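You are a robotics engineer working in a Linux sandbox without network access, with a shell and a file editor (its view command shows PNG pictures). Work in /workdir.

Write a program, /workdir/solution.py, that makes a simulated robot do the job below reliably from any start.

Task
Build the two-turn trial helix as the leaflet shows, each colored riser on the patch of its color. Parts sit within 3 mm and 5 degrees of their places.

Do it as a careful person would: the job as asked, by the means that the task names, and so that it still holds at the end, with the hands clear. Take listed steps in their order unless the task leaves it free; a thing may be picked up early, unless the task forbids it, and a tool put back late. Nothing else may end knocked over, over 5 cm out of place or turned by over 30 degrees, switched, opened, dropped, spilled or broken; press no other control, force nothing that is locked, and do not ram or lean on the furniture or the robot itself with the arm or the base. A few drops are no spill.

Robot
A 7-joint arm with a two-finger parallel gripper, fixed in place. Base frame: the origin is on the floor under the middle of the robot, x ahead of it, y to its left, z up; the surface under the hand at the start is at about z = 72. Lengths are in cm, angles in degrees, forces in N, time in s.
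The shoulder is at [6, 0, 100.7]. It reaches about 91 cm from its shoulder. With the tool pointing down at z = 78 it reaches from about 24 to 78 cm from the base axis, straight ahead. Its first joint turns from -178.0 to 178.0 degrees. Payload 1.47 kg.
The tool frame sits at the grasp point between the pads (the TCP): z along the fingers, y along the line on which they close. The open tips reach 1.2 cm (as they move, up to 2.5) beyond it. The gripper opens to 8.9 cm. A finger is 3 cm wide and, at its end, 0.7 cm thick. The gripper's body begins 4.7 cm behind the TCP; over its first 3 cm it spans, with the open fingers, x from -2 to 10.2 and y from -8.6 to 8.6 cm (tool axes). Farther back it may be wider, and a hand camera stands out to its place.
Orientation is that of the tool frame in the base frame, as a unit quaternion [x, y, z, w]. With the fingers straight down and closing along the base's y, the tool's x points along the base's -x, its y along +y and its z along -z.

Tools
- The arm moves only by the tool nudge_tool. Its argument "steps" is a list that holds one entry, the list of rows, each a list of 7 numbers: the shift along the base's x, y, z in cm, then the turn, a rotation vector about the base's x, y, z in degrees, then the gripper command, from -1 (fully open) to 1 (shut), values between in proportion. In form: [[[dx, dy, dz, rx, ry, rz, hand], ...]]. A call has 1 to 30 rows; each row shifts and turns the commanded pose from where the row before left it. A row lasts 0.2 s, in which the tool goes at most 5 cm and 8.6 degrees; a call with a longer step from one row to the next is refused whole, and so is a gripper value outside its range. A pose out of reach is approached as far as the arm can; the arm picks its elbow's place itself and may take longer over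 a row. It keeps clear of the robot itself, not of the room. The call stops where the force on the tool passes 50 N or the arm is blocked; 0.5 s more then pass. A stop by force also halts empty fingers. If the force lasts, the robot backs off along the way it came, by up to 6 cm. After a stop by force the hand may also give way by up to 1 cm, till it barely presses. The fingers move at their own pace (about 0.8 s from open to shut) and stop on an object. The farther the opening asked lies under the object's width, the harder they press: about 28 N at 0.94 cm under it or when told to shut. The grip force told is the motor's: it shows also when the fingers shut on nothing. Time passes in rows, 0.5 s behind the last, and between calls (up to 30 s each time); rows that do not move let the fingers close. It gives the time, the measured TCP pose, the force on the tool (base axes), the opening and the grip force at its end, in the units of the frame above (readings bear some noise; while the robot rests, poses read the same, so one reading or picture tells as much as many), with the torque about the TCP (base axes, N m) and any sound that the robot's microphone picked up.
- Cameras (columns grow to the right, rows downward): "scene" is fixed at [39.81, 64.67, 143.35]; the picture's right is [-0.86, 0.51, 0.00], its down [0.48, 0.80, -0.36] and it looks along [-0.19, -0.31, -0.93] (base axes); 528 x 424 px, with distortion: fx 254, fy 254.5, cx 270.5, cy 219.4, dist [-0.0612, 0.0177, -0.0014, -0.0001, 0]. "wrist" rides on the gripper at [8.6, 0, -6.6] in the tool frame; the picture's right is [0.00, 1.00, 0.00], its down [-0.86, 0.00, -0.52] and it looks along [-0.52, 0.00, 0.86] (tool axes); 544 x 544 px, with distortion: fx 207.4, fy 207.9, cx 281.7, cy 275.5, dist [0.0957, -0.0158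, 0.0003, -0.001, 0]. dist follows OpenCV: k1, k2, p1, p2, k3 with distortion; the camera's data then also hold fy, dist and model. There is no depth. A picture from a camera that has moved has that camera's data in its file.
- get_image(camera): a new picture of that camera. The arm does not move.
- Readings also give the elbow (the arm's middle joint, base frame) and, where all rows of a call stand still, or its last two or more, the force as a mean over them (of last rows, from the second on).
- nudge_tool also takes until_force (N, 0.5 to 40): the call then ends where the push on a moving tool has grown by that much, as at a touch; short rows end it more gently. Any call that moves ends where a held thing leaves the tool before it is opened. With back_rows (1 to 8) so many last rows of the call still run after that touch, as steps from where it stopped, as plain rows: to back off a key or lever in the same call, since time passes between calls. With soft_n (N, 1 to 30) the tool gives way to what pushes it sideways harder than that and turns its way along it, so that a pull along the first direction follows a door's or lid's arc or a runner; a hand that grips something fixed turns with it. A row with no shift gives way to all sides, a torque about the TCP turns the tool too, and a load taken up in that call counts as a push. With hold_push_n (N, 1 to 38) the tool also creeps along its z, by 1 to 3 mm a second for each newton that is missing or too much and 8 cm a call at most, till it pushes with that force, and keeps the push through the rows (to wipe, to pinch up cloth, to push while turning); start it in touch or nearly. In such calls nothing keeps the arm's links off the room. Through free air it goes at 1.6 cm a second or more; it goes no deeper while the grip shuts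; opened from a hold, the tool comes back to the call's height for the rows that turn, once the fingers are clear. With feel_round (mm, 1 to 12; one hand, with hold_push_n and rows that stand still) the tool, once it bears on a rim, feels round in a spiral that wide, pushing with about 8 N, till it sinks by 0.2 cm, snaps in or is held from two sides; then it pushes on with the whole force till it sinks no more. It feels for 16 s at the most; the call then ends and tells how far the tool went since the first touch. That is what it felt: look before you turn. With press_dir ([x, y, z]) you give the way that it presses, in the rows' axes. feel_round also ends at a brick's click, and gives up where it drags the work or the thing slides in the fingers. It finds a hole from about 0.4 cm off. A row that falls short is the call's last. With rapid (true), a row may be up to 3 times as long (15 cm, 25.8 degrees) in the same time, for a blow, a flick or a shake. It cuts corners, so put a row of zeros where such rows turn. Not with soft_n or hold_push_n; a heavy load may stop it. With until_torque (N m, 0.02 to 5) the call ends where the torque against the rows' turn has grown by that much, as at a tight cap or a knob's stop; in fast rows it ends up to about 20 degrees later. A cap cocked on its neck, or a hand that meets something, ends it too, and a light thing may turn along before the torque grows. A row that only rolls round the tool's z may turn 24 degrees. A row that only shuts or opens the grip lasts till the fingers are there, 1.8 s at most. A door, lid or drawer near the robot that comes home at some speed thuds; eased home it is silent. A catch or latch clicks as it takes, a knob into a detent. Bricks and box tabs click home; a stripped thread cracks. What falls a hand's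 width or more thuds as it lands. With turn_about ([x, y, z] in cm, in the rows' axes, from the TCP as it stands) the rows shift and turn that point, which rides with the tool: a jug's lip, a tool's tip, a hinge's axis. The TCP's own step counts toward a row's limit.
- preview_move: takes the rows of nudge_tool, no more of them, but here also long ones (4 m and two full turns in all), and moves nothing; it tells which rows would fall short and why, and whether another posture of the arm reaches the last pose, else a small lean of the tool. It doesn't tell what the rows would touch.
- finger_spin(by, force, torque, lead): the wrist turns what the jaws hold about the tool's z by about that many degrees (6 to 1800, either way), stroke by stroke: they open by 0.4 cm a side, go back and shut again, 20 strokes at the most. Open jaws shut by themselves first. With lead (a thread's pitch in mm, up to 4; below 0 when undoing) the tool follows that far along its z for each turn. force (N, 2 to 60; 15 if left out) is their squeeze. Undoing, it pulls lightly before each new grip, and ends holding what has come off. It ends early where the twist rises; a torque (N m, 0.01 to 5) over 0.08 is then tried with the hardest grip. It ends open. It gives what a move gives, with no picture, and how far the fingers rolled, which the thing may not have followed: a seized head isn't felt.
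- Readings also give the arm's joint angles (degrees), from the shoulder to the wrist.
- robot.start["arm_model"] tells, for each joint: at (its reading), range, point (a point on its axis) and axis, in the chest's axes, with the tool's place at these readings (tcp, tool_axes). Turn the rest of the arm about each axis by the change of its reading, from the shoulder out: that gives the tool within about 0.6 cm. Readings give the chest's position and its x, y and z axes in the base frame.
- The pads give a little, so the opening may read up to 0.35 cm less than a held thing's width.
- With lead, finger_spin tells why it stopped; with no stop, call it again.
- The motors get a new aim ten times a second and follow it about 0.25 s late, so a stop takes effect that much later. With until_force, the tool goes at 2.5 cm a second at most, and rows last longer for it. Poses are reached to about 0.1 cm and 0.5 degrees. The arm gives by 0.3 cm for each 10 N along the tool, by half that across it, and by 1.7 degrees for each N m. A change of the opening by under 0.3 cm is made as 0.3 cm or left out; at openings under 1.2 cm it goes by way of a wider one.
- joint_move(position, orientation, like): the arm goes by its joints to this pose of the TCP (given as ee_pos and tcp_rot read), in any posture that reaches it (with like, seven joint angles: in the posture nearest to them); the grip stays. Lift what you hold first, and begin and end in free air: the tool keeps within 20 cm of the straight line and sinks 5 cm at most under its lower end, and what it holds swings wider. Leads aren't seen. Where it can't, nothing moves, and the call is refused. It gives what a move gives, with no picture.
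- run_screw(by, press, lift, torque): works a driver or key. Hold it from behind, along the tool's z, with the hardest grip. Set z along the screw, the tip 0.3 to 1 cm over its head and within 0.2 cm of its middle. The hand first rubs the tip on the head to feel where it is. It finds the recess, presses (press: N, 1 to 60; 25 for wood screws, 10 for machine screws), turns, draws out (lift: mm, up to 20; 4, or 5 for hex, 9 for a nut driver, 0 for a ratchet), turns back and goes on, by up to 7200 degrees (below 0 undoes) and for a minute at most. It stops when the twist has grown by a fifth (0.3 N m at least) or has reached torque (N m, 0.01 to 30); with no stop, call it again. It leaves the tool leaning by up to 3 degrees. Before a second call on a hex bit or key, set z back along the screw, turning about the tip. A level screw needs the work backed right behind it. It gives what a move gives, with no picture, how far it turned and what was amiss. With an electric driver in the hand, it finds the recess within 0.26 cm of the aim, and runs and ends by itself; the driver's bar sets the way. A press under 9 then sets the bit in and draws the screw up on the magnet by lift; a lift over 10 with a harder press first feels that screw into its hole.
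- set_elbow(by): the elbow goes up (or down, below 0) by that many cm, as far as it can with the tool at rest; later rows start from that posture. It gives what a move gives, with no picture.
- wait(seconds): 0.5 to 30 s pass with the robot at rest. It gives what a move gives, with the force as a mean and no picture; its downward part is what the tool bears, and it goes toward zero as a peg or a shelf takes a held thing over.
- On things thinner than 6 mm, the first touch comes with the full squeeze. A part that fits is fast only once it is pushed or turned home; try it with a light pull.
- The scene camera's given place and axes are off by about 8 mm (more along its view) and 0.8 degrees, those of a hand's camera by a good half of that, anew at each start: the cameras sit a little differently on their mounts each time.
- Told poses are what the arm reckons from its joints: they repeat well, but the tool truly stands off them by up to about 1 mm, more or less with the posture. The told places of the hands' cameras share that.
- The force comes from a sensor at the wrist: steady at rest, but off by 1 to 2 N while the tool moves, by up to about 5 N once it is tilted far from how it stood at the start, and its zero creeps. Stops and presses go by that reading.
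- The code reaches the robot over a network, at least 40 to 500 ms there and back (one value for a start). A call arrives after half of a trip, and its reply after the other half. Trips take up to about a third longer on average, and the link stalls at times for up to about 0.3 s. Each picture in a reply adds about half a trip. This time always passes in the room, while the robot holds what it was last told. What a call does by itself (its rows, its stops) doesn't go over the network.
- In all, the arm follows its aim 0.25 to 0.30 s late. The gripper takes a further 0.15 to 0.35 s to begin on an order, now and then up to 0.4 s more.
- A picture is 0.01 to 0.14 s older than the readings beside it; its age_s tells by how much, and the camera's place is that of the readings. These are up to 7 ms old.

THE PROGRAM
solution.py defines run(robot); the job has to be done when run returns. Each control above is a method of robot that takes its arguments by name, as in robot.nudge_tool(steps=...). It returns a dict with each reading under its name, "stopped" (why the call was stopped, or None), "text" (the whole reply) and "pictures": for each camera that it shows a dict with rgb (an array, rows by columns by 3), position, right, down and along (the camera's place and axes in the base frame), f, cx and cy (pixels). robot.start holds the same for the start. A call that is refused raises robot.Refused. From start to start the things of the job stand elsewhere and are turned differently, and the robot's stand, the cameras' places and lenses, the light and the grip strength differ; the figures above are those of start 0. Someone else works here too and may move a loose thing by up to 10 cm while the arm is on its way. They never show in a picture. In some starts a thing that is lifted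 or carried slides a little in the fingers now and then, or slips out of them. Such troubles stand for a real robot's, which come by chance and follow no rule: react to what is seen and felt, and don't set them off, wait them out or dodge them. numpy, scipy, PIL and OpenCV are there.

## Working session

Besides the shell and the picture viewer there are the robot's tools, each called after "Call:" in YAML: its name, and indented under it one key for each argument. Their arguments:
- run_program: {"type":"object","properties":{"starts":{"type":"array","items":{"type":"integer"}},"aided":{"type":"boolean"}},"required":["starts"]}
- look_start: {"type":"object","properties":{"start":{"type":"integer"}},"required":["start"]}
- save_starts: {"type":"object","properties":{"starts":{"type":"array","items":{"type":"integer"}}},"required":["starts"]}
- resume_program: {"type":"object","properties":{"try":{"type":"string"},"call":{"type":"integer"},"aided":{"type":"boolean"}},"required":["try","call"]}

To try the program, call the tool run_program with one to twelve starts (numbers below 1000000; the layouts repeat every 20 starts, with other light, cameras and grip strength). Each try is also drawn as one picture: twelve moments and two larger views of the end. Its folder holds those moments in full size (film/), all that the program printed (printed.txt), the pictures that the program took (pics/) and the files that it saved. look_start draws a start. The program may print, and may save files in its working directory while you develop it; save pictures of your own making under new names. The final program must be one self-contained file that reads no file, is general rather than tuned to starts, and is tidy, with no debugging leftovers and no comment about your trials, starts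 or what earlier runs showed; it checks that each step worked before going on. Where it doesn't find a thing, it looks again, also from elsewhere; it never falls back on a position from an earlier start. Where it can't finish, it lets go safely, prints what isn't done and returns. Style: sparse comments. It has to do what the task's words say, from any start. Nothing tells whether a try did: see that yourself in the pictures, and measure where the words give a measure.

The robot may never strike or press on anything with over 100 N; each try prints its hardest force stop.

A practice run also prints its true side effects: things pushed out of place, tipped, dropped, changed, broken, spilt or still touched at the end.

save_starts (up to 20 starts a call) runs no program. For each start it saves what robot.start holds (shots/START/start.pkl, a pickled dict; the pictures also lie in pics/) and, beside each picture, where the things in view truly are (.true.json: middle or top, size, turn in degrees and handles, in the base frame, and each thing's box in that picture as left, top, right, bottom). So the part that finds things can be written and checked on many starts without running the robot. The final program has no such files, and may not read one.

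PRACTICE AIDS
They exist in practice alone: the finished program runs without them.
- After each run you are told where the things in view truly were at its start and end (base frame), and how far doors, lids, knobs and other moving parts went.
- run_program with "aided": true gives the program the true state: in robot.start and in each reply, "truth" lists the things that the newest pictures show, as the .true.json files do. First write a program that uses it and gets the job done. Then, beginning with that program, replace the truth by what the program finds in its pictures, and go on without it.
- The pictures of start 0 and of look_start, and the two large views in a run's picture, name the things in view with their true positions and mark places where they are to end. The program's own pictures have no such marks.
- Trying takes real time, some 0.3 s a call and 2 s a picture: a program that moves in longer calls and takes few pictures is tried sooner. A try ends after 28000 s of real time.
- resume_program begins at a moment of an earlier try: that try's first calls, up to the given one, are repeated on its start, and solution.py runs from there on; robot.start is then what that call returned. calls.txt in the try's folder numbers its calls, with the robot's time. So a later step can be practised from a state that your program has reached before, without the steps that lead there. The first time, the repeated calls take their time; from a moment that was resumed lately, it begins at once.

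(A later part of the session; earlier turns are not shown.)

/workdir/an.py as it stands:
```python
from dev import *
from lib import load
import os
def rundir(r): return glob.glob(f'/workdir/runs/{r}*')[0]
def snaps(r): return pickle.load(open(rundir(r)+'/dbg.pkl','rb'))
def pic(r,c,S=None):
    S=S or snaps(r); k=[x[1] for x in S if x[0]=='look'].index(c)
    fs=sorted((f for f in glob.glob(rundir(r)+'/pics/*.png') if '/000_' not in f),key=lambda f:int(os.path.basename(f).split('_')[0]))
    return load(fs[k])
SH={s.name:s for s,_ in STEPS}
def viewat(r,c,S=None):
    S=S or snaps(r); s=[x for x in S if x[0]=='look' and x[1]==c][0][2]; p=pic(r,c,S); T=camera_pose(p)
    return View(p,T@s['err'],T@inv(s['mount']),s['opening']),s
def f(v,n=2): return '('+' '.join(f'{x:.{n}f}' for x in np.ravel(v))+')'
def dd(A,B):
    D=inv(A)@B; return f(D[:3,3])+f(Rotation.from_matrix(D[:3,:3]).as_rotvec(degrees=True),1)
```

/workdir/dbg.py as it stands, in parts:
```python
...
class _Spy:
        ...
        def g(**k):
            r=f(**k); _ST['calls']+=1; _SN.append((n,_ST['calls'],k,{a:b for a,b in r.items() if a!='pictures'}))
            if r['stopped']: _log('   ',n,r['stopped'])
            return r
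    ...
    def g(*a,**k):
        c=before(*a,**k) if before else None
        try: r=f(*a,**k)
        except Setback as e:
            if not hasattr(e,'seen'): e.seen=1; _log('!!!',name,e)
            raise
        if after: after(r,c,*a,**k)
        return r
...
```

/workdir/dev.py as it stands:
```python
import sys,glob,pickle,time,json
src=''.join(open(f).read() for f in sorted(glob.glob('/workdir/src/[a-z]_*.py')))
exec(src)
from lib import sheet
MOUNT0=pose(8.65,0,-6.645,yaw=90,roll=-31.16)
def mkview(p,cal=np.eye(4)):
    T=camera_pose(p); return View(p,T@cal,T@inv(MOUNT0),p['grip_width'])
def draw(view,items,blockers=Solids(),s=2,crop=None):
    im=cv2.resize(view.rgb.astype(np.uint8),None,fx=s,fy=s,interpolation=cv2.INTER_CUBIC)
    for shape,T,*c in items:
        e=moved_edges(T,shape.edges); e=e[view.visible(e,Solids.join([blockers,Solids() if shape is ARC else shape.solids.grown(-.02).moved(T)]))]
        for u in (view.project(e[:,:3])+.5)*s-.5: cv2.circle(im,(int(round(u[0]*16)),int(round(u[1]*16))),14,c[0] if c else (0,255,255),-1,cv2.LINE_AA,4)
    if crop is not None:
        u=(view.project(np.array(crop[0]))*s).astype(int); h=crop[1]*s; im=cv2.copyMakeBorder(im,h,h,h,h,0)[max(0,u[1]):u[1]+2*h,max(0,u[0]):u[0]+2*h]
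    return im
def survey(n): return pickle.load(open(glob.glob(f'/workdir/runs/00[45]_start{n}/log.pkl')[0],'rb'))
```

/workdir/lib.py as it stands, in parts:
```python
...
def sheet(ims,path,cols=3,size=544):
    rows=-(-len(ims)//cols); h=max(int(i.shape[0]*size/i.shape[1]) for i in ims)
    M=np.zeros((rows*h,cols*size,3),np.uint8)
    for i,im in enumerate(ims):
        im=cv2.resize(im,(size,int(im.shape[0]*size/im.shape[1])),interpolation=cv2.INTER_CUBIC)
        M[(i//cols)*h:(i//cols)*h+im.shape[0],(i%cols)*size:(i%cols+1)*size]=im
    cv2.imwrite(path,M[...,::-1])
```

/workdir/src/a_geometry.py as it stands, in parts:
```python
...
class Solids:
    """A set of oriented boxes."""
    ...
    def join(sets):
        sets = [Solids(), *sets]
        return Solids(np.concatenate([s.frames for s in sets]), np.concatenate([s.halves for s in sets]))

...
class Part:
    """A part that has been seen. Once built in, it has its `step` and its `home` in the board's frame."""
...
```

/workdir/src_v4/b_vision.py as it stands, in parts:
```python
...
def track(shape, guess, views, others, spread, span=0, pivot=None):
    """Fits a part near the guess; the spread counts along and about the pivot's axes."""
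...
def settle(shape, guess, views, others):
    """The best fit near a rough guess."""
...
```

View /workdir/v/a.png

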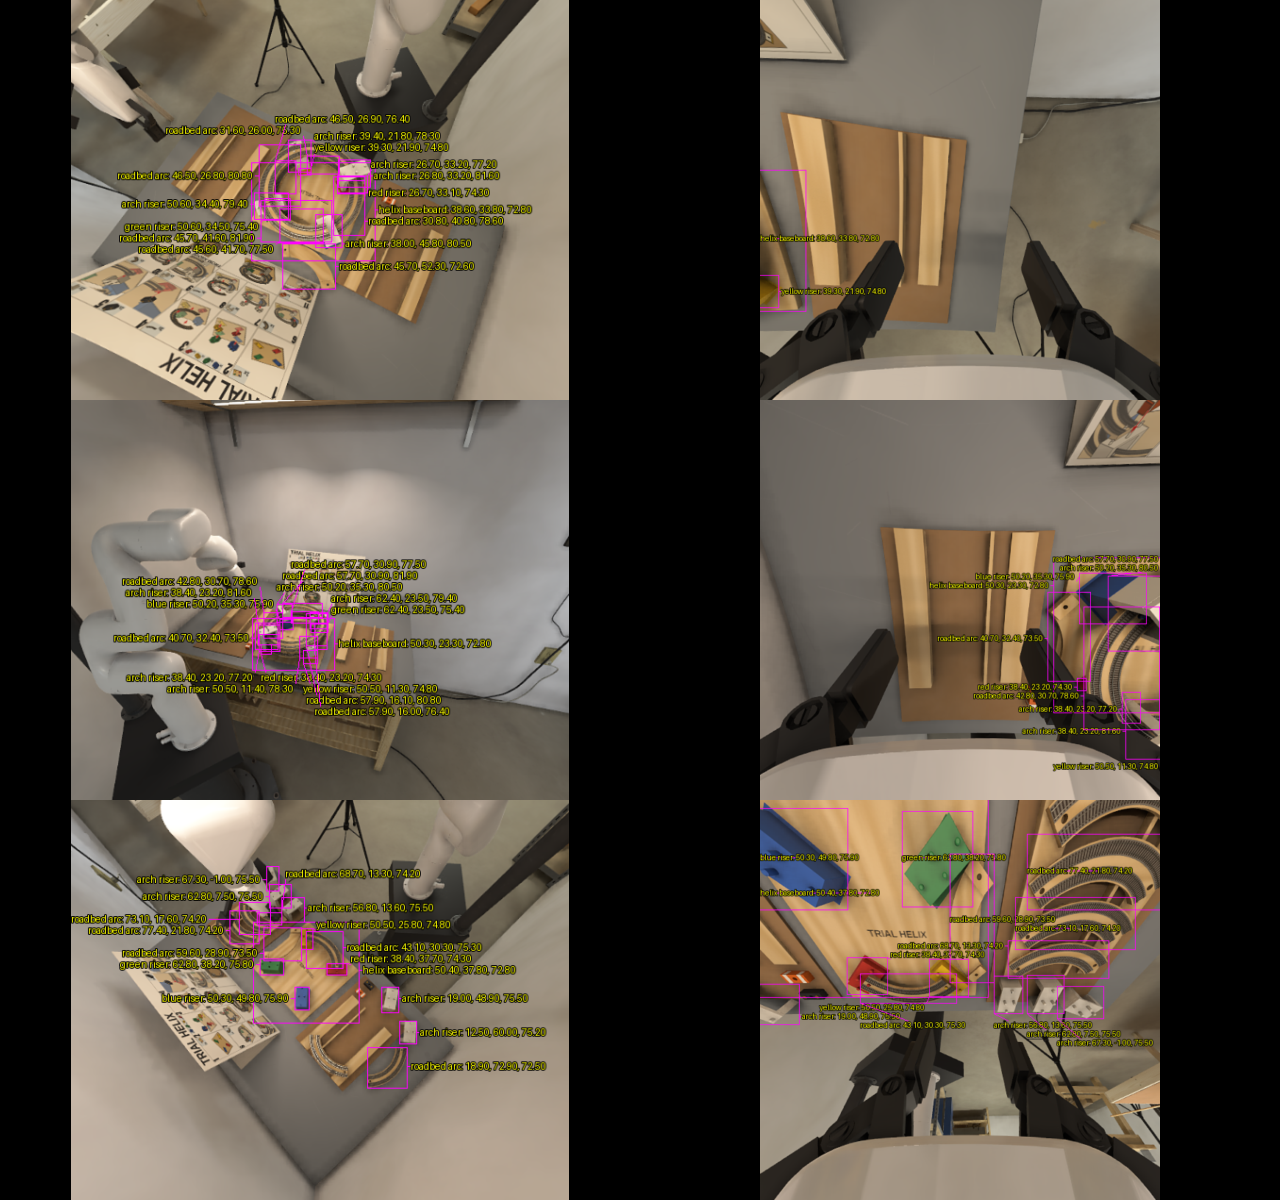

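```bash
cd /workdir && cat > t_a.py <<'E'
from an import *
r='022_start96'; S=snaps(r); ims=[]
for c in (223+2,248,251,254,257,260,263,280,282,305,331,358,375,378,381,384,387,390):
    v,s=viewat(r,c,S); P=[Part(SH[n],at) for n,at,_,_ in s['parts']]; g=[p for p in P if p.shape.name.startswith('green')][0]
    o=Solids.join([q.solids for q in P if q is not g])
    a=track(g.shape,g.at,[v],o,(0.15,0.15,0.05,0.7,0.7,1.5),8); b=settle(g.shape,g.at,[v],o)
    print(c,'%.2f/%d'%(a.score,a.count),dd(g.at,a.at),'| %.2f'%b.score,dd(g.at,b.at))
    ims.append(draw(v,[(g.shape,g.at)],o,s=3,crop=(g.middle,70)))
sheet([i for i in ims if i.shape[:2]==(420,420)][:12],'v/a.png',4,400)
E
python3 t_a.py; awk '/^\[263/,/^\[305/' runs/022_start96/dbg.txt | cut -c1-160 | grep -v "nudge 3"
```

```text
225 0.31/28 (0.29 0.11 -0.03)(-0.0 0.3 0.9) | 0.70 (0.20 0.37 -0.16)(2.2 1.7 -1.3)
248 0.82/83 (-0.09 0.00 -0.01)(-0.1 -0.1 -0.1) | 0.82 (-0.09 0.00 -0.00)(-0.1 -0.0 -0.1)
251 0.69/107 (-0.06 0.05 -0.01)(0.1 -0.1 -0.2) | 0.77 (-0.09 -0.02 -0.09)(0.1 0.2 -0.4)
254 0.71/91 (-0.08 0.03 -0.01)(0.2 -0.1 -0.1) | 0.71 (-0.08 0.03 -0.02)(0.2 0.1 -0.2)
257 0.81/56 (-0.25 0.02 -0.00)(-0.0 -0.3 -0.2) | 0.82 (-0.10 0.03 -0.00)(-0.0 0.0 -0.2)
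260 0.81/82 (-0.10 0.01 0.00)(-0.1 -0.1 -0.1) | 0.82 (-0.19 0.01 -0.10)(-0.1 0.4 -0.1)
263 0.73/107 (-0.10 -0.00 0.01)(-0.2 0.0 0.2) | 0.77 (-0.32 -0.11 -0.20)(-0.5 0.7 -0.3)
280 0.24/38 (-0.36 -0.13 0.00)(0.1 -0.4 -0.2) | 0.90 (-0.10 -0.12 0.24)(1.0 -6.4 -4.0)
282 0.18/18 (-0.24 -0.00 0.00)(0.0 -0.3 0.1) | 0.89 (-0.16 -0.17 0.24)(0.8 -5.7 -4.5)
305 0.32/42 (-0.21 -0.06 -0.01)(0.1 -0.2 -0.2) | 0.74 (-0.59 -0.93 0.39)(-14.6 5.0 -8.4)
331 0.17/29 (-0.15 -0.17 0.00)(0.2 -0.1 -0.1) | 0.83 (-0.65 -1.05 0.43)(-15.9 9.1 -8.9)
358 0.30/31 (-0.05 0.10 -0.00)(-0.1 -0.0 -0.6) | 0.67 (-0.36 -1.26 0.39)(-18.9 -5.0 -5.0)
375 0.26/61 (0.23 -0.25 -0.00)(0.3 0.2 -0.3) | 0.82 (-0.26 -0.31 0.10)(-0.0 -6.0 -3.9)
378 0.42/106 (0.34 0.34 -0.04)(-0.2 0.3 -0.4) | 0.85 (-0.20 -0.40 0.13)(-0.3 -6.6 -3.9)
381 0.36/92 (-0.26 0.35 -0.01)(-0.1 -0.2 -0.2) | 0.78 (-0.12 -0.32 0.19)(-0.3 -6.7 -3.8)
384 0.48/38 (-0.37 -0.11 -0.00)(0.1 -0.4 -0.5) | 0.82 (-0.42 -0.19 -0.02)(-0.9 -0.8 -2.3)
387 0.43/56 (-0.36 -0.14 0.02)(0.2 -0.3 -0.9) | 0.81 (-0.17 -0.21 0.26)(0.2 -6.8 -3.6)
390 0.36/109 (-0.27 -0.22 0.04)(0.3 -0.3 -2.0) | 0.87 (-0.34 -0.33 0.15)(-0.3 -6.5 -3.6)
[263   468s]   align True 0.62 (0.05 -0.03 0.01) -0.05
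[263   468s]   RECOGNISE roadbed arc 0.68/1081 (0.7 -4.0 3.0) up (-0.21 -0.24 0.95)
[263   468s] === step 5 roadbed arc
[272   509s]   inspect 0.67 (-0.02 0.02 -0.07)(-0.1 1.0 0.4) lean 19.2 at (0.7 -5.1 1.7)
[272   509s]   hold roadbe 1.4 (-0.1 0.1 0.7) leans 14 8 w 4.1 
[277   518s]   picked w 4.03
[280   522s]   in hand 0.74/157 (0.09 0.00 0.02)(-0.3 -1.0 -0.0)
[280   522s]   align True 0.62 (-0.02 -0.02 0.03) 0.01
[280   522s]   seat vs nominal (-0.05 -0.00 0.00)(0.0 0.0 0.2) | part vs seat (0.13 0.07 3.91)(-0.4 -1.2 -0.1)
[282   524s]   in hand 0.75/157 (-0.00 0.01 0.01)(0.0 -0.2 -0.0)
[282   524s]   align True 0.61 (-0.02 0.02 -0.00) -0.01
[282   524s]   seat vs nominal (-0.05 -0.00 0.00)(0.0 0.0 0.2) | part vs seat (-0.01 -0.03 1.83)(0.1 -0.1 -0.1)
[284   528s]    nudge 20 F (1.7 0.3 1.5) w 4.03 z 79.91 stopped in row 8: touch 
[285   530s]    nudge 17 F (1.1 0.1 1.1) w 4.03 z 79.96 stopped in row 6: touch 
[289   536s]    nudge 5 F (0.7 0.4 3.6) w 3.99 z 79.49  
[305   557s]   in hand 0.69/160 (-0.01 0.10 0.13)(5.4 0.8 0.0)
```

View /workdir/v/a.png

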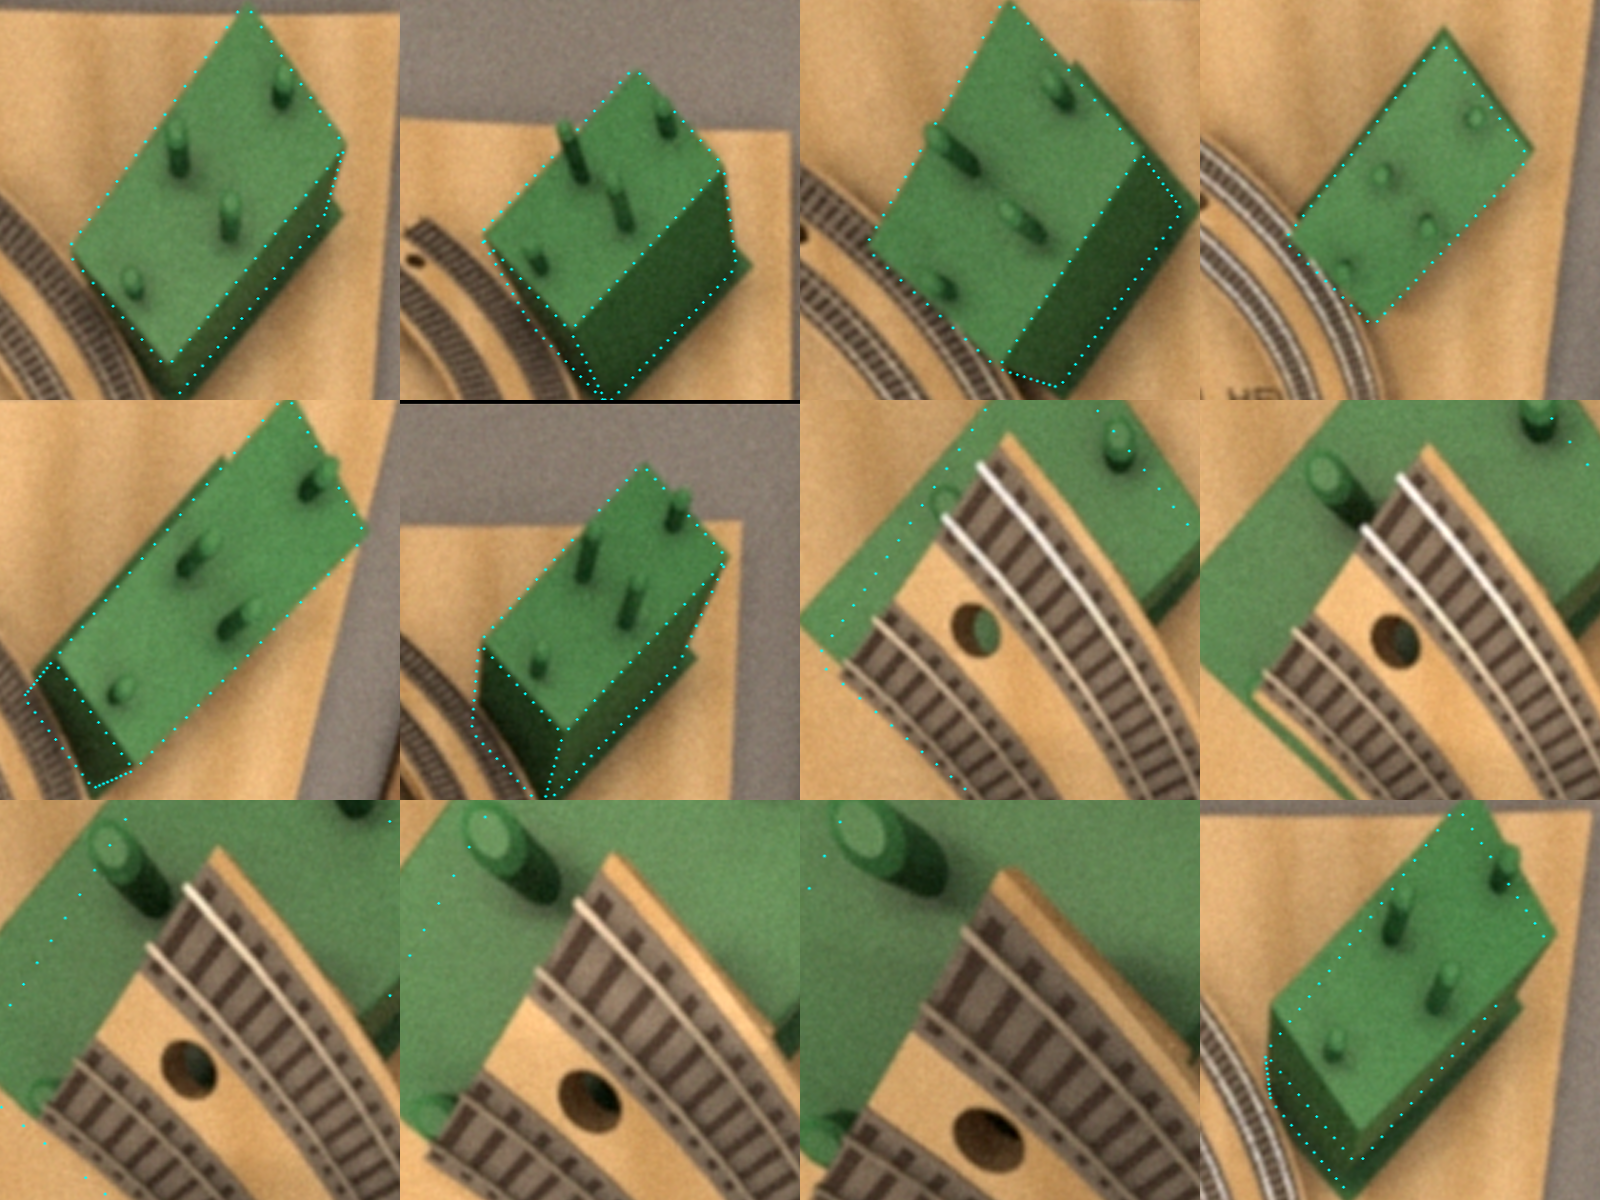

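```bash
cd /workdir && cat mk.sh && wc -l src/*.py && cat src/a_geometry.py src/b_vision.py
```

```text
#!/bin/sh
cd /workdir
if [ "$1" = final ]; then cat src/[a-z]_*.py > solution.py; else cat src/[a-z]_*.py dbg.py $1 > solution.py; fi
python3 -c "import ast;exec(open('solution.py').read())" && wc -l solution.py
  443 src/a_geometry.py
  419 src/b_vision.py
  222 src/c_arm.py
  183 src/d_holds.py
  279 src/e_bench.py
  308 src/f_job.py
 1854 total
"""Builds the two-turn trial helix.

Every part is found and followed by fitting its edges to the wrist camera's pictures, also while it is
in the fingers. Lengths are in cm, angles in degrees, poses are 4 x 4 matrices in the base frame.
"""
import collections
import contextlib
import functools
import itertools

import cv2
import numpy as np
from scipy.ndimage import gaussian_filter1d, maximum_filter
from scipy.optimize import linear_sum_assignment
from scipy.spatial.transform import Rotation

TABLE_Z = 72.0
BOARD_THICKNESS = 0.9
RADIUS = 12.0
RISE = 1.1
ARCH_HEIGHT = 4.4
RISER_HEIGHTS = {"red": 1.4, "yellow": 2.5, "green": 3.6, "blue": 4.7}
LONG_PIN, SHORT_PIN = 1.4, 0.8
FULL_OPENING = 8.87

# Colours as log(red / green), log(blue / green) and the spread of each.
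CHROMA = {
    "red": (1.02, -0.18, 0.22, 0.2), "yellow": (0.22, -1.3, 0.2, 0.4), "green": (-0.5, -0.5, 0.2, 0.2),
    "blue": (-0.3, 0.43, 0.2, 0.2), "orange": (0.7, -0.7, 0.2, 0.27), "wood": (0.2, -0.37, 0.13, 0.15),
    "white": (0.07, -0.1, 0.12, 0.12), "black": (0.04, -0.06, 0.14, 0.16),
    "brass": (0.23, -0.55, 0.15, 0.2),
}


# ---------------------------------------------------------------- poses and solids

def pose(x=0.0, y=0.0, z=0.0, yaw=0.0, pitch=0.0, roll=0.0):
    T = np.eye(4)
    T[:3, :3] = Rotation.from_euler("xyz", [roll, pitch, yaw], degrees=True).as_matrix()
    T[:3, 3] = x, y, z
    return T


def twist(v):
    T = np.eye(4)
    T[:3, :3] = cv2.Rodrigues(np.radians(v[3:6]))[0]
    T[:3, 3] = v[:3]
    return T


def inv(T):
    return np.linalg.inv(T)


def carry(T, points):
    return np.asarray(points, float) @ T[:3, :3].T + T[:3, 3]


def raised(T, dz):
    return pose(z=dz) @ T


def heading(T):
    return np.degrees(np.arctan2(T[..., 1, 0], T[..., 0, 0]))


def levelled(T):
    return pose(*T[:3, 3], yaw=heading(T))


def lean(T):
    return np.degrees(np.arccos(np.clip(T[..., 2, 2], -1, 1)))


def turn_between(A, B):
    return Rotation.from_matrix(B[:3, :3] @ A[:3, :3].T).as_rotvec(degrees=True)


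def gap(A, B):
    return np.linalg.norm(A[:3, 3] - B[:3, 3])


def close(A, B, distance, angle):
    return gap(A, B) < distance and np.linalg.norm(turn_between(A, B)) < angle


def wrap(angle):
    return (angle + 180.0) % 360.0 - 180.0


def unit(v):
    return v / np.maximum(np.linalg.norm(v, axis=-1, keepdims=True), 1e-9)


DOWN = pose(pitch=180)


class Solids:
    """A set of oriented boxes."""

    def __init__(self, frames=(), halves=()):
        self.frames = np.reshape(frames, (-1, 4, 4))
        self.halves = np.reshape(halves, (-1, 3))

    @staticmethod
    def box(xs, ys, zs):
        low, high = np.sort([xs, ys, zs]).T
        return Solids(pose(*(low + high) / 2), (high - low) / 2)

    @staticmethod
    def join(sets):
        sets = [Solids(), *sets]
        return Solids(np.concatenate([s.frames for s in sets]), np.concatenate([s.halves for s in sets]))

    def moved(self, T):
        return Solids(T @ self.frames, self.halves)

    def grown(self, margin):
        return Solids(self.frames, self.halves + margin)

    def widened(self, margin):
        return self.grown(margin * np.linalg.norm(self.frames[:, :2, :3], axis=1))

    def only(self, chosen):
        return Solids(self.frames[chosen], self.halves[chosen])

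    def near(self, point, distance):
        outside = np.maximum(np.abs(self.local(np.array([point]))[:, 0]) - self.halves, 0)
        return self.only(np.linalg.norm(outside, axis=1) < distance)

    def extents(self):
        return (np.abs(self.frames[:, :3, :3]) * self.halves[:, None]).sum(2)

    def local(self, points):
        return (points[None] - self.frames[:, None, :3, 3]) @ self.frames[:, :3, :3]

    def skin(self, spacing):
        points = []
        for T, half in zip(self.frames, self.halves):
            axes = [np.linspace(-h, h, int(2 * h / spacing) + 2) for h in half]
            grid = np.stack(np.meshgrid(*axes), -1).reshape(-1, 3)
            points.append(carry(T, grid[(np.abs(grid) > half - 1e-6).any(1)]))
        return np.concatenate(points)

    def faces(self, spacing):
        """Points on the outer faces, and their normals."""
        points, normals = [], []
        for T, half, axis, side in ((T, half, axis, side) for T, half in zip(self.frames, self.halves)
                                    for axis in range(3) for side in (-1, 1)):
            counts = np.round(2 * half / spacing).astype(int)
            axes = [(2 * np.arange(n) + 1 - n) * h / max(n, 1) for h, n in zip(half, counts)]
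            axes[axis] = [side * (half[axis] + 0.05)]
            points.append(carry(T, np.stack(np.meshgrid(*axes), -1).reshape(-1, 3)))
            normals.append(np.tile(side * T[:3, axis], (len(points[-1]), 1)))
        points, normals = np.concatenate(points), np.concatenate(normals)
        outer = self.distances(points) > 0.02
        return points[outer], normals[outer]

    def distances(self, points):
        return (np.abs(self.local(points)) - self.halves[:, None]).max(2).min(0, initial=np.inf)

    def clearance(self, points):
        return self.distances(points).min()

    def crossings(self, start, step):
        """Where lines, given in the boxes' own axes, enter and leave them."""
        a, b = ((side * self.halves[:, None] - start) / (step + 1e-9) for side in (-1, 1))
        return np.minimum(a, b).max(2), np.maximum(a, b).min(2)

    def tops(self, points):
        """The height of the highest face over or under each point."""
        enter, leave = self.crossings(self.local(points * (1, 1, 0)), self.frames[:, None, 2, :3])
        return np.where(enter < leave, leave, -np.inf).max(0, initial=-np.inf)

    def hide(self, eye, points):
        if not len(self.frames) or not len(points):
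            return np.zeros(len(points), bool)
        middle = points.mean(0)
        line, spread = middle - eye, np.linalg.norm(points - middle, axis=1).max()
        offsets = self.frames[:, :3, 3] - eye
        aside = offsets - np.clip(offsets @ line / (line @ line), 0, 1)[:, None] * line
        boxes = self.only(np.linalg.norm(aside, axis=1) < spread + np.linalg.norm(self.halves, axis=1))
        start = boxes.local(eye[None])
        enter, leave = boxes.crossings(start, boxes.local(points) - start)
        return ((enter < leave) & (enter < 1) & (leave > 0)).any(0)


def tip_reach(opening):
    """How far the fingertips stand beyond the TCP."""
    return np.interp(opening, [0, 2.2, 3.6, 4.5, 5.3, 6.7, 8.87], [2.44, 2.51, 2.44, 2.35, 2.24, 1.93, 1.21])


def hand_solids(opening):
    tip, pad = tip_reach(opening), opening / 2
    sections = [(1.5, 0.72, 0, 0.7), (1.5, 1.5, 0.7, 4.0), (1.7, 2.6, 4.0, 5.2), (1.9, 4.2, 5.2, 9.0)]
    boxes = [Solids.box((-wide, wide), (side * pad, side * (pad + thick)), (tip - top, tip - foot))
             for wide, thick, foot, top in sections for side in (-1, 1)]
    return Solids.join(boxes + [Solids.box((-3.3, 3.3), (-5.0, 5.0), (-9.0, -5.2))])


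CAMERA_SOLIDS = Solids.join([Solids.box((6.0, 10.6), (-2.5, 2.5), (-9.0, -4.7)),
                             Solids.box((-9.0, -3.3), (-3.0, 3.0), (-12.0, -8.0))])
WRIST_POINTS = Solids.box((-5, 5), (-5, 5), (-30, -9)).skin(6)


# ---------------------------------------------------------------- the parts' shapes

UP, UNDER = (0, 0, 1), (0, 0, -1)
PLAIN, BRIGHT_LEFT, WOOD_LEFT = range(3)


def line(a, b, face=UP, other=None, kind=PLAIN, spacing=0.4):
    """Edge samples as rows of point, tangent, two face normals and the edge's kind."""
    a, b = np.array(a, float), np.array(b, float)
    length = np.linalg.norm(b - a)
    along = np.linspace(0.25, length - 0.25, max(2, int(length / spacing)))
    return np.array([[*(a + unit(b - a) * s), *unit(b - a), *face, *(other or face), kind] for s in along])


def ring(centre, bright_inside=False, count=12, face=UP):
    """The rim of a hole or a screw head."""
    turn = face[2] if bright_inside else -face[2]
    angles = np.arange(count) * 2 * np.pi / count
    return np.array([[*(np.array(centre) + [0.34 * c, 0.34 * s, 0]), -s * turn, c * turn, 0, *face, *face,
                      BRIGHT_LEFT] for c, s in zip(np.cos(angles), np.sin(angles))])


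def box_edges(x, y, height, spacing=0.4):
    edges = []
    for s in (-1, 1):
        for z, face in ((height, UP), (0, UNDER)):
            edges.append(line((-x, s * y, z), (x, s * y, z), face, (0, s, 0), spacing=spacing))
            edges.append(line((s * x, -y, z), (s * x, y, z), face, (s, 0, 0), spacing=spacing))
        for t in (-1, 1):
            edges.append(line((s * x, t * y, 0), (s * x, t * y, height), (s, 0, 0), (0, t, 0), spacing=spacing))
    return np.concatenate(edges)


def moved_edges(T, edges):
    turned = [edges[:, i:i + 3] @ T[:3, :3].T for i in (3, 6, 9)]
    return np.hstack([carry(T, edges[:, :3]), *turned, edges[:, 12:]])


def rectangle_print(x, y, centre=np.eye(4)):
    """What a rectangle looks like from above: 1 on it, -1 around it."""
    def weights(points):
        outside = (np.abs(carry(inv(centre), points)[..., :2]) - (x, y)).max(-1)
        return (outside < 0) * 1.0 - ((outside > 0.15) & (outside < 1.0))
    return weights


class Shape:
    """A part's model. Its origin lies under its middle; `top` is the height of its upper face there."""

    def __init__(self, name, edges, solids, top, prints, holes=(), pin=LONG_PIN, symmetric=True):
        self.name, self.solids, self.top, self.prints = name, solids, top, prints
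        self.edges = np.concatenate([edges, *[ring(hole, face=UNDER) for hole in holes]])
        self.holes, self.pin = np.array(holes, float), pin
        self.turns = [np.eye(4), pose(yaw=180)] if symmetric else [np.eye(4)]
        self.skin, self.faces = solids.skin(0.7), solids.faces(0.7)
        self.size = np.linalg.norm(self.skin[:, :2], axis=1).max()
        self.centre = pose(*(edges[:, :3].min(0) + edges[:, :3].max(0)) / 2)
        self.half = np.array([*np.abs(self.skin[:, :2]).max(0), top / 2])

    def grounded(self, turn):
        """The part's pose when it is turned so and stands on the origin."""
        points = carry(turn, self.skin)
        low, high = points.min(0), points.max(0)
        return pose(*-(low + high)[:2] / 2, -low[2]) @ turn


def pin_solids(height):
    places = [(0, -1, LONG_PIN), (0, 1, LONG_PIN), (-3, 0, SHORT_PIN), (3, 0, SHORT_PIN)]
    return [Solids.box((x - 0.3, x + 0.3), (y - 0.3, y + 0.3), (height, height + h)) for x, y, h in places]


def riser_shape(colour):
    h = RISER_HEIGHTS[colour]
    solids = Solids.join([Solids.box((-3.65, 3.65), (-2, 2), (0, h))] + pin_solids(h))
    return Shape(colour + " riser", box_edges(3.65, 2, h), solids, h, [(colour, rectangle_print(3.65, 2))],
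                 [(-3, 0, 0), (3, 0, 0)], SHORT_PIN)


def arch_shape():
    h, under, leg = ARCH_HEIGHT, ARCH_HEIGHT - 0.6, 2.35
    outer = box_edges(3.65, 2, h)
    edges = [outer[(outer[:, 2] > 0.1) | (np.abs(outer[:, 0]) > leg + 0.2)]]
    for s, t in itertools.product((-1, 1), repeat=2):
        edges.append(line((0, t * 2, under), (s * leg, t * 2, under), (0, t, 0), UNDER))
        edges.append(line((s * leg, t * 2, 0), (s * leg, t * 2, under), (0, t, 0), (-s, 0, 0)))
        edges.append(line((s * leg, 0, 0), (s * leg, t * 2, 0), (-s, 0, 0), UNDER))
    boxes = [Solids.box((s * leg, s * 3.65), (-2, 2), (0, h)) for s in (-1, 1)]
    solids = Solids.join(boxes + [Solids.box((-3.65, 3.65), (-2, 2), (under, h))] + pin_solids(h))
    return Shape("arch riser", np.concatenate(edges), solids, h, [("white", rectangle_print(3.65, 2))],
                 [(-3, 0, 0), (3, 0, 0)], SHORT_PIN)


def block_shape(name, colour, marks, *prints):
    x, y, h, glare = 1.9, 0.9, 1.6, 0.016
    outline = moved_edges(pose(z=glare), box_edges(x, y - glare, h - 2 * glare, 0.25))
    edges = np.concatenate([outline, ring((0, 0, h)), *marks(y, h)])
    return Shape(name, edges, Solids.box((-x, x), (-y, y), (0, h)), h, [(colour, rectangle_print(x, y)), *prints],
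                 [(0, 0, 0)])


def screw_heads(y, h):
    return [ring((s * 1.15, 0, h + 0.22), True) for s in (-1, 1)]


def screw_print(points):
    x, y = np.abs(points[..., 0]), np.abs(points[..., 1])
    off = np.hypot(x - 1.15, y)
    return (off < 0.4) * 1.0 - ((off > 0.6) & (x < 1.7) & (y < 0.8))


def stripes(y, h):
    corners = [(-y, 0), (-y, h), (y, h), (y, 0)]
    faces = [(0, -1, 0), UP, (0, 1, 0)]
    edges = []
    for x, way in ((-1.46, -1), (-0.84, 1), (0.84, -1), (1.46, 1)):
        for face, a, b in zip(faces, corners, corners[1:]):
            edges.append(line(*[(x, *a), (x, *b)][::way], face, kind=BRIGHT_LEFT, spacing=0.3))
    return edges


def stripe_print(points):
    x, y = np.abs(points[..., 0]), np.abs(points[..., 1])
    return (y < 0.9) * ((np.abs(x - 1.15) < 0.32) * 1.0 - (x < 0.6))


def on_arc(radius, angle, below=0.0):
    """A point of an arc's deck; the angle counts from its middle toward its high end."""
    a = np.radians(angle)
    return np.array([radius * np.cos(a) - RADIUS, radius * np.sin(a), 1.55 + RISE * angle / 90 - below])


def arc_shape():
    hole_radius, hole_angle, end = np.hypot(RADIUS, 1), 45 - np.degrees(np.arctan2(1, RADIUS)), 44.75
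    edges = []
    for radius, way in ((10.16, 1), (11.54, -1), (12.46, 1), (13.84, -1)):
        for angle in np.linspace(-43, 43, 30):
            if abs(radius - RADIUS) > 1 or abs(abs(angle) - hole_angle) > 2.5:
                tangent = unit(on_arc(radius, angle + way) - on_arc(radius, angle - way))
                edges.append([[*on_arc(radius, angle), *tangent, *UP, *UP, WOOD_LEFT]])
    boxes = []
    for s in (-1, 1):
        edges.append(ring(on_arc(hole_radius, s * hole_angle), count=20))
        edges.append(line(on_arc(10, s * end), on_arc(14, s * end), spacing=0.3))
        foot = pose(*on_arc(RADIUS, s * 39.5)[:2], RISE * (s > 0), yaw=s * 39.5)
        boxes.append(Solids.box((-2, 2), (-1.1, 1.1), (0, 0.6)).moved(foot))
        sole = [(*on_arc(r, s * a)[:2], foot[2, 3]) for r, a in ((10, 34), (14, 34), (14, end), (10, end), (10, 34))]
        edges += [line(a, b, UNDER) for a, b in itertools.pairwise(sole)]
    for radius, angle in itertools.product((10, 14), np.linspace(-32, 32, 24)):
        tangent = unit(on_arc(radius, angle + 1) - on_arc(radius, angle - 1))
        edges.append([[*on_arc(radius, angle, 0.5), *tangent, *UNDER, *UNDER, PLAIN]])
    for angle in np.arange(-40, 41, 10):
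        deck = pose(*on_arc(RADIUS, angle), yaw=angle, roll=3.3)
        boxes.append(Solids.box((-2, 2), (-1.1, 1.1), (-0.5, 0)).moved(deck))

    def weights(points):
        across = np.abs(np.hypot(points[..., 0] + RADIUS, points[..., 1]) - RADIUS)
< truncated lines 374-587 >
...]
    rng, moves, last = np.random.default_rng(0), np.zeros((1, len(spread))), appeal.shape[1] - 1
    for scatter, blur in ((1.1, 3.5), (0.4, 2.5), (0.18, 1.8), (0.08, 1.2)):
        moves = np.vstack([moves, moves[np.arange(1200) % len(moves)] + rng.normal(size=(1200, len(spread))) * spread * scatter])
        columns = np.clip(2 * moves @ slopes.T + last / 2 + 0.5, 0, last).astype(int)
        worth = gaussian_filter1d(appeal, blur)[np.arange(len(rows)), columns].mean(1)
        moves = moves[np.argsort(0.002 * ((moves / spread) ** 2).sum(1) - worth)[:40]]
    return moves[0]


def fit(edges, views, place, spread, blockers, span, reaches=()):
    """Finds the x for which the edges, posed by place(x, view), lie on the pictures' edges.

    It searches `span` pixels wide. Gives x, the share of the visible edge samples that the pictures
    bear out, and their number.
    """
    spread = np.array(spread, float)
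    x = np.zeros(len(spread))

    def sighted():
        chosen = [(v, edges[v.visible(moved_edges(place(x, v), edges), blockers(place(x, v), v))]) for v in views]
        return [(v, e) for v, e in chosen if len(e)]

    def across(method, reach):
        return [method(v, moved_edges(place(x, v), e), reach) for v, e in seen]

    def linearised(marks):
        def residuals(at):
            return np.concatenate([((v.project(carry(place(at, v), e[:, :3])) - m[0]) * m[1]).sum(1)
                                   for (v, e), m in zip(seen, marks)])

        start = residuals(x)
        return start, np.stack([(residuals(x + step) - start) / 0.01 for step in np.eye(len(x)) * 0.01], 1)

    seen = sighted()
    if seen and span:
        profiles = across(View.profile, span)
        x = scan(profiles, linearised(profiles)[1], spread)
        seen = sighted()
    if not seen:
        return x, 0.0, 0
    for reach in (*reaches, 4, 3, 2, 1.5):
        matches = across(View.match, reach)
        start, slopes = linearised(matches)
        trust, step = sharp(np.concatenate([m[3] for m in matches])), np.zeros(len(x))
        for scale in (0.6, 0.35, 0.2, 0.2):
            weights = trust / (1 + ((start + slopes @ step) / (scale * reach)) ** 2) ** 2
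            step = -np.linalg.solve((slopes.T * weights) @ slopes + np.diag(spread ** -2),
                                    (slopes.T * weights) @ start + x / spread ** 2)
        x = x + step
    shares = np.concatenate([support(*m[1:], 1.0 * (len(views) > 1)) for m in across(View.match, 2)])
    return x, shares.mean(), len(shares)


class Sighting:
    def __init__(self, at, score, count):
        self.at, self.score, self.count = at, score, count


def track(shape, guess, views, others, spread, span=0, pivot=None):
    """Fits a part near the guess; the spread counts along and about the pivot's axes."""
    pivot = guess if pivot is None else pivot
    rest = inv(pivot) @ guess

    def place(x, view=None):
        return pivot @ twist(x) @ rest

    def blockers(T, view):
        return Solids.join([others, shape.solids.grown(-0.03).moved(T)])

    x, score, count = fit(shape.edges, views, place, spread, blockers, span)
    return Sighting(place(x), score, count)


def propose(shape, views, frame, extent):
    """Likely upright poses of a part that stands at the frame's height, from its colours seen from above."""
    cell = 0.7 if shape is BOARD else 0.3
    xs, ys = (np.arange(-half - shape.size, half + shape.size, cell) for half in extent)
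    plane = carry(raised(frame, shape.top), np.stack([*np.meshgrid(xs, ys), np.zeros((len(ys), len(xs)))], -1))
    sums = np.zeros((len(shape.prints), *plane.shape[:2]), np.float32)
    total = np.full(plane.shape[:2], 0.01, np.float32)
    for view in views:
        pixels = view.project(plane).astype(np.float32)
        steep = unit(view.camera[:3, 3] - plane)[..., 2] ** 4
        likes = np.array([cv2.remap(view.colour(name), pixels, None, cv2.INTER_LINEAR, borderValue=float("nan"))
                          for name, _ in shape.prints])
        weight = steep * np.isfinite(likes[0])
        sums += np.nan_to_num(likes) * weight
        total += weight
    half = int((shape.size + 0.9) / cell)
    ticks = np.arange(-half, half + 1) * cell
    patch = np.stack([*np.meshgrid(ticks, ticks), np.zeros((len(ticks), len(ticks)))], -1)
    best, best_yaw = np.full(total.shape, -np.inf), np.zeros(total.shape)
    for yaw in np.arange(0, 360 / len(shape.turns), 4 if shape.size > 5 else 10):
        response = 0
        for like, (_, weights) in zip(sums / total, shape.prints):
            w = weights(carry(pose(yaw=-yaw), patch))
            kernel = (w > 0) / (w > 0).sum() - (w < 0) / (w < 0).sum()
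            response = response + cv2.filter2D(like, -1, kernel.astype(np.float32)) / len(shape.prints)
        best_yaw[response > best] = yaw
        best = np.maximum(best, response)
    best[(np.abs(ys)[:, None] > extent[1]) | (np.abs(xs) > extent[0])] = -np.inf
    while best.max() > 0.1:
        row, column = np.unravel_index(best.argmax(), best.shape)
        yield frame @ pose(xs[column], ys[row], yaw=best_yaw[row, column])
        best[np.hypot(xs - xs[column], (ys - ys[row])[:, None]) < min(shape.size, 3.0)] = -np.inf


def best_views(views, point, count):
    around = point + np.array([(0, 0, 0), (2, 0, 0), (-2, 0, 0), (0, 2, 0), (0, -2, 0)])

    def worth(view):
        line = view.camera[:3, 3] - point
        return view.shows(around, Solids()).mean() ** 2 * line[2] / (line @ line)

    return [view for view in sorted(views, key=worth, reverse=True)[:count] if worth(view) > 0]


def slide_to_holes(at, views, others, span):
    """An arc fits its own circle anywhere; its two holes tell where on the circle it lies."""
    rings = np.concatenate([ring((x, y, z + ARC.top - RISE / 2)) for x, y, z in ARC.holes])
    slides = [at @ pose(*on_arc(RADIUS, a, ARC.top), yaw=a) for a in np.arange(-span, span + 0.1, 0.4)]
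    edges = np.concatenate([moved_edges(T, rings) for T in slides])
    support = 0
    for view in views:
        _, _, offset, contrast = view.match(edges, 3)
        seen = view.shows(edges[:, :3], others)
        support = support + seen * np.minimum(contrast, 0.15) * np.exp(-(offset / 1.8) ** 2)
    return slides[np.reshape(support, (len(slides), -1)).sum(1).argmax()]


def tint(shape, at, views, others):
    """How well the faces that the light falls on show the part's colour, from 0 to 1."""
    points, normals = carry(at, shape.faces[0]), shape.faces[1] @ at[:3, :3].T
    points, colour, likes = points[normals[:, 2] > 0.55], shape.prints[0][0], []
    for view in views:
        shown = view.shows(points, Solids.join([others, shape.solids.moved(at)]))
        columns, rows = view.project(points[shown]).round().astype(int).T
        likes.extend(view.colour(colour)[rows, columns])
    likes = np.array(likes)[np.isfinite(likes)]
    enough = {"white": 0.5, "wood": 0.12, "orange": 0.09}.get(colour, 0.25)
    return min(1.0, likes.mean() / enough) if len(likes) > 3 else 1.0


def taken(shape, at, solids):
    """Whether a part could not lie there, because something else does."""
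    solids = solids.near(at[:3, 3], shape.size + 6)
    core = Solids(shape.solids.frames, np.maximum(shape.solids.halves - 0.4, 0.01)).skin(0.7)
    return solids.clearance(carry(at, shape.skin)) < -0.55 or (solids.distances(carry(at, core)) < 0).mean() > 0.2


def best(*sightings):
    return max(sightings, key=lambda s: s.score)


def settle(shape, guess, views, others):
    """The best fit near a rough guess."""
    def attempt(start, spread, span):
        found = track(shape, start, views, others, spread, span, start @ middle)
        found.score *= tint(shape, found.at, views, others)
        return found

    middle = pose(z=shape.top)
    wide = (0.5, 0.5, 0.3, 1.5, 2, 3) if shape is ARC else (0.5, 0.5, 0.3, 4, 4, 6)
    near = attempt(guess, np.multiply(wide, 0.2), 6)
    if near.score > 0.8:
        return near
    found = best(near, attempt(guess, wide, 24))
    if shape is ARC:
        return best(found, attempt(slide_to_holes(found.at, views, others, 36), np.multiply(wide, 0.5), 10))
    for yaw, roll in itertools.product((0, -25, 25), (0, -18, 18)):
        if found.score < 0.7 and (yaw or roll):
            found = best(found, attempt(guess @ middle @ pose(yaw=yaw, roll=roll) @ inv(middle), wide, 24))
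    found = best(found, attempt(found.at, wide, 10))
    return best(found, best_attitude(shape, [found.at], views, others)) if FOUND < found.score < 0.75 else found


def track_in_hand(shape, guess, view):
    """Fits a held part, which can slide between the pads and turn about their common axis."""
    def attempt(start):
        return track(shape, start, [view], Solids(), (0.4, 0.1, 0.3, 1.0, 4, 2 if shape is ARC else 1.0), 30, view.tool)

    steady = track(shape, guess, [view], Solids(), (0.025, 0.1, 0.025, 1.0, 0.5, 1.0), 0, view.tool)
    found = attempt(guess)
    if shape is ARC:
        found = best(found, attempt(slide_to_holes(found.at, [view], Solids(), 12)))
    for x, z, pitch in itertools.product((0, -0.9, 0.9), (0, 0.6), (0, -12, 12)):
        if max(found.score, steady.score) < 0.7:
            found = best(found, attempt(view.tool @ pose(x, 0, z, pitch=pitch) @ inv(view.tool) @ guess))
    return steady if steady.score > found.score - (0.08 if shape.size < 3 else 0.0) else found


# ---------------------------------------------------------------- finding a part that has tumbled

def spread_out(points, count):
    """Indices of points that lie far apart."""
    chosen, distances = [0], np.full(len(points), np.inf)
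    while len(chosen) < min(count, len(points)):
        distances = np.minimum(distances, np.linalg.norm(points - points[chosen[-1]], axis=1))
        chosen.append(int(distances.argmax()))
    return np.array(chosen)


def sphere(count):
    """Evenly spread directions, from straight up to straight down."""
    z, angle = 1 - (2 * np.arange(count) + 1) / count, 2.39996 * np.arange(count)
    return np.c_[np.sqrt(1 - z * z) * np.cos(angle), np.sqrt(1 - z * z) * np.sin(angle), z]


DIRECTIONS = sphere(72)[:36]


def evidence(shape, views, known, corner, counts, cell):
    """For each voxel: how much the views show an edge along each direction there, and the part's colour."""
    maps = [np.dstack([view.ridges(), np.minimum(view.colour(shape.prints[0][0]), 1)]) for view in views]
    xs, ys = np.meshgrid(np.arange(counts[0]) * cell, np.arange(counts[1]) * cell, indexing="ij")
    fields = np.zeros((len(DIRECTIONS) + 1, counts[2], *xs.shape), np.int16)
    for level in range(counts[2]):
        points = carry(corner, np.stack([xs, ys, np.full(xs.shape, level * cell)], -1))
        tensor, colours = 0, []
        for view, image in zip(views, maps):
            found = cv2.remap(image, view.project(points).astype(np.float32), None, cv2.INTER_LINEAR,
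                              borderValue=(0, 0, float("nan")))
            ray = unit(points - view.camera[:3, 3])
            right = unit(np.cross(view.camera[:3, 1], ray))
            u, w = ((axis @ corner[:3, :3] @ DIRECTIONS.T).astype(np.float32) for axis in (right, np.cross(ray, right)))
            tensor = tensor + found[..., :1] * (u * u - w * w) + found[..., 1:2] * 2 * u * w
            colours.append(np.nan_to_num(found[..., 2], nan=0.3))
        layer = np.dstack([tensor / len(views), np.sort(colours, axis=0)[1:-2].mean(0) - 0.3])
        slab = known.only(np.abs(known.frames[:, 2, 3] - points[0, 0, 2]) < known.extents()[:, 2] + 0.4)
        room = slab.distances(points.reshape(-1, 3)).reshape(*xs.shape, 1)
        layer = np.where(room < -0.35, -0.5, np.where(room < 0.2, np.minimum(layer, 0.1), layer))
        fields[:, level] = np.moveaxis(layer, 2, 0) * 200
    return fields


def sweep(shape, views, known, frame, extent):
    """Tries a part in all attitudes and places over the frame's plane; gives the likeliest poses."""
    cell, step = (0.3, 22) if shape.size < 3 else (0.4, 13 if shape.size < 5 else 10)
    margin = int((shape.size + 1.5) / cell)
    nx, ny, nz = (np.array([2 * extent, 2 * extent, 13]) / cell).astype(int)
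    corner = frame @ pose(*(np.array([-extent, -extent, 0]) - margin * cell))
    fields = evidence(shape, views, known, corner, np.array([nx, ny, nz]) + 2 * margin, cell)
    edges = moved_edges(inv(shape.centre), shape.edges)
    faces, normals = carry(inv(shape.centre), shape.faces[0]), shape.faces[1]
    results = []
    for up in sphere(int(41253 / step ** 2)):
        if (len(shape.turns) > 1 and up[1] < -0.1) or (shape is ARC and (abs(up[1]) > 0.7 or up[2] < 0.4)):
            continue
        tilt = Rotation.align_vectors([UP], [up])[0].as_matrix()
        shown = edges[np.maximum(edges[:, 6:9] @ up, edges[:, 9:12] @ up) > 0.2]
        shown = shown[~shape.solids.moved(inv(shape.centre)).hide(100 * up, shown[:, :3] + 0.15 * up)]
        shown, lit = shown[spread_out(shown[:, :3], 56)], faces[normals @ up > 0.55]
        points = np.vstack([shown[:, :3], lit[spread_out(lit, 8 if shape is ARC else 20)]])
        for yaw in np.arange(0, 360, step):
            T = pose(yaw=yaw)
            T[:3, :3] = T[:3, :3] @ tilt
            channels = np.full(len(points), len(DIRECTIONS))
            channels[:len(shown)] = np.abs(shown[:, 3:6] @ T[:3, :3].T @ DIRECTIONS.T).argmax(1)
            total = np.zeros((nz, nx, ny), np.int16)
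            for channel, (i, j, k) in zip(channels, np.round(carry(T, points) / cell).astype(int) + margin):
                total += fields[channel, k:k + nz, i:i + nx, j:j + ny]
            k, i, j = np.unravel_index(total.argmax(), total.shape)
            results.append((total[k, i, j], corner @ pose(*(np.array([i, j, k]) + margin) * cell) @ T))
    poses = []
    for _, T in sorted(results, key=lambda result: -result[0]):
        if len(poses) < 24 and not any(close(T @ turn, other, 1.0, 1.5 * step) for other in poses for turn in shape.turns):
            poses.append(T)
    return [T @ inv(shape.centre) for T in poses]


def best_attitude(shape, guesses, views, others):
    """The best fit from several rough guesses, also with the part turned over."""
    def attempt(start, span):
        found = track(shape, start, views, others, (0.3, 0.3, 0.3, 5, 5, 5), span, start @ shape.centre)
        found.score *= 0 if taken(shape, found.at, others) else tint(shape, found.at, views, others)
        return found

    def weight(found):
        return (found.score - (0.4 if lean(found.at) < 120 else 0.44)) * found.count

    found = max((attempt(guess, 10) for guess in guesses), key=weight)
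    if shape is ARC:
        turned = [pose(*on_arc(RADIUS, a)[:2], RISE * a / 90, a) for a in range(-12, 13, 3)]
    else:
        rolls = (0, 90, 180, 270) if shape.size < 3 or shape.top > 3 else (0, 180)
        turned = [shape.centre @ pose(roll=roll) @ inv(shape.centre) for roll in rolls]
    return max(found, *(attempt(found.at @ T, 8) for T in turned), key=weight)
```

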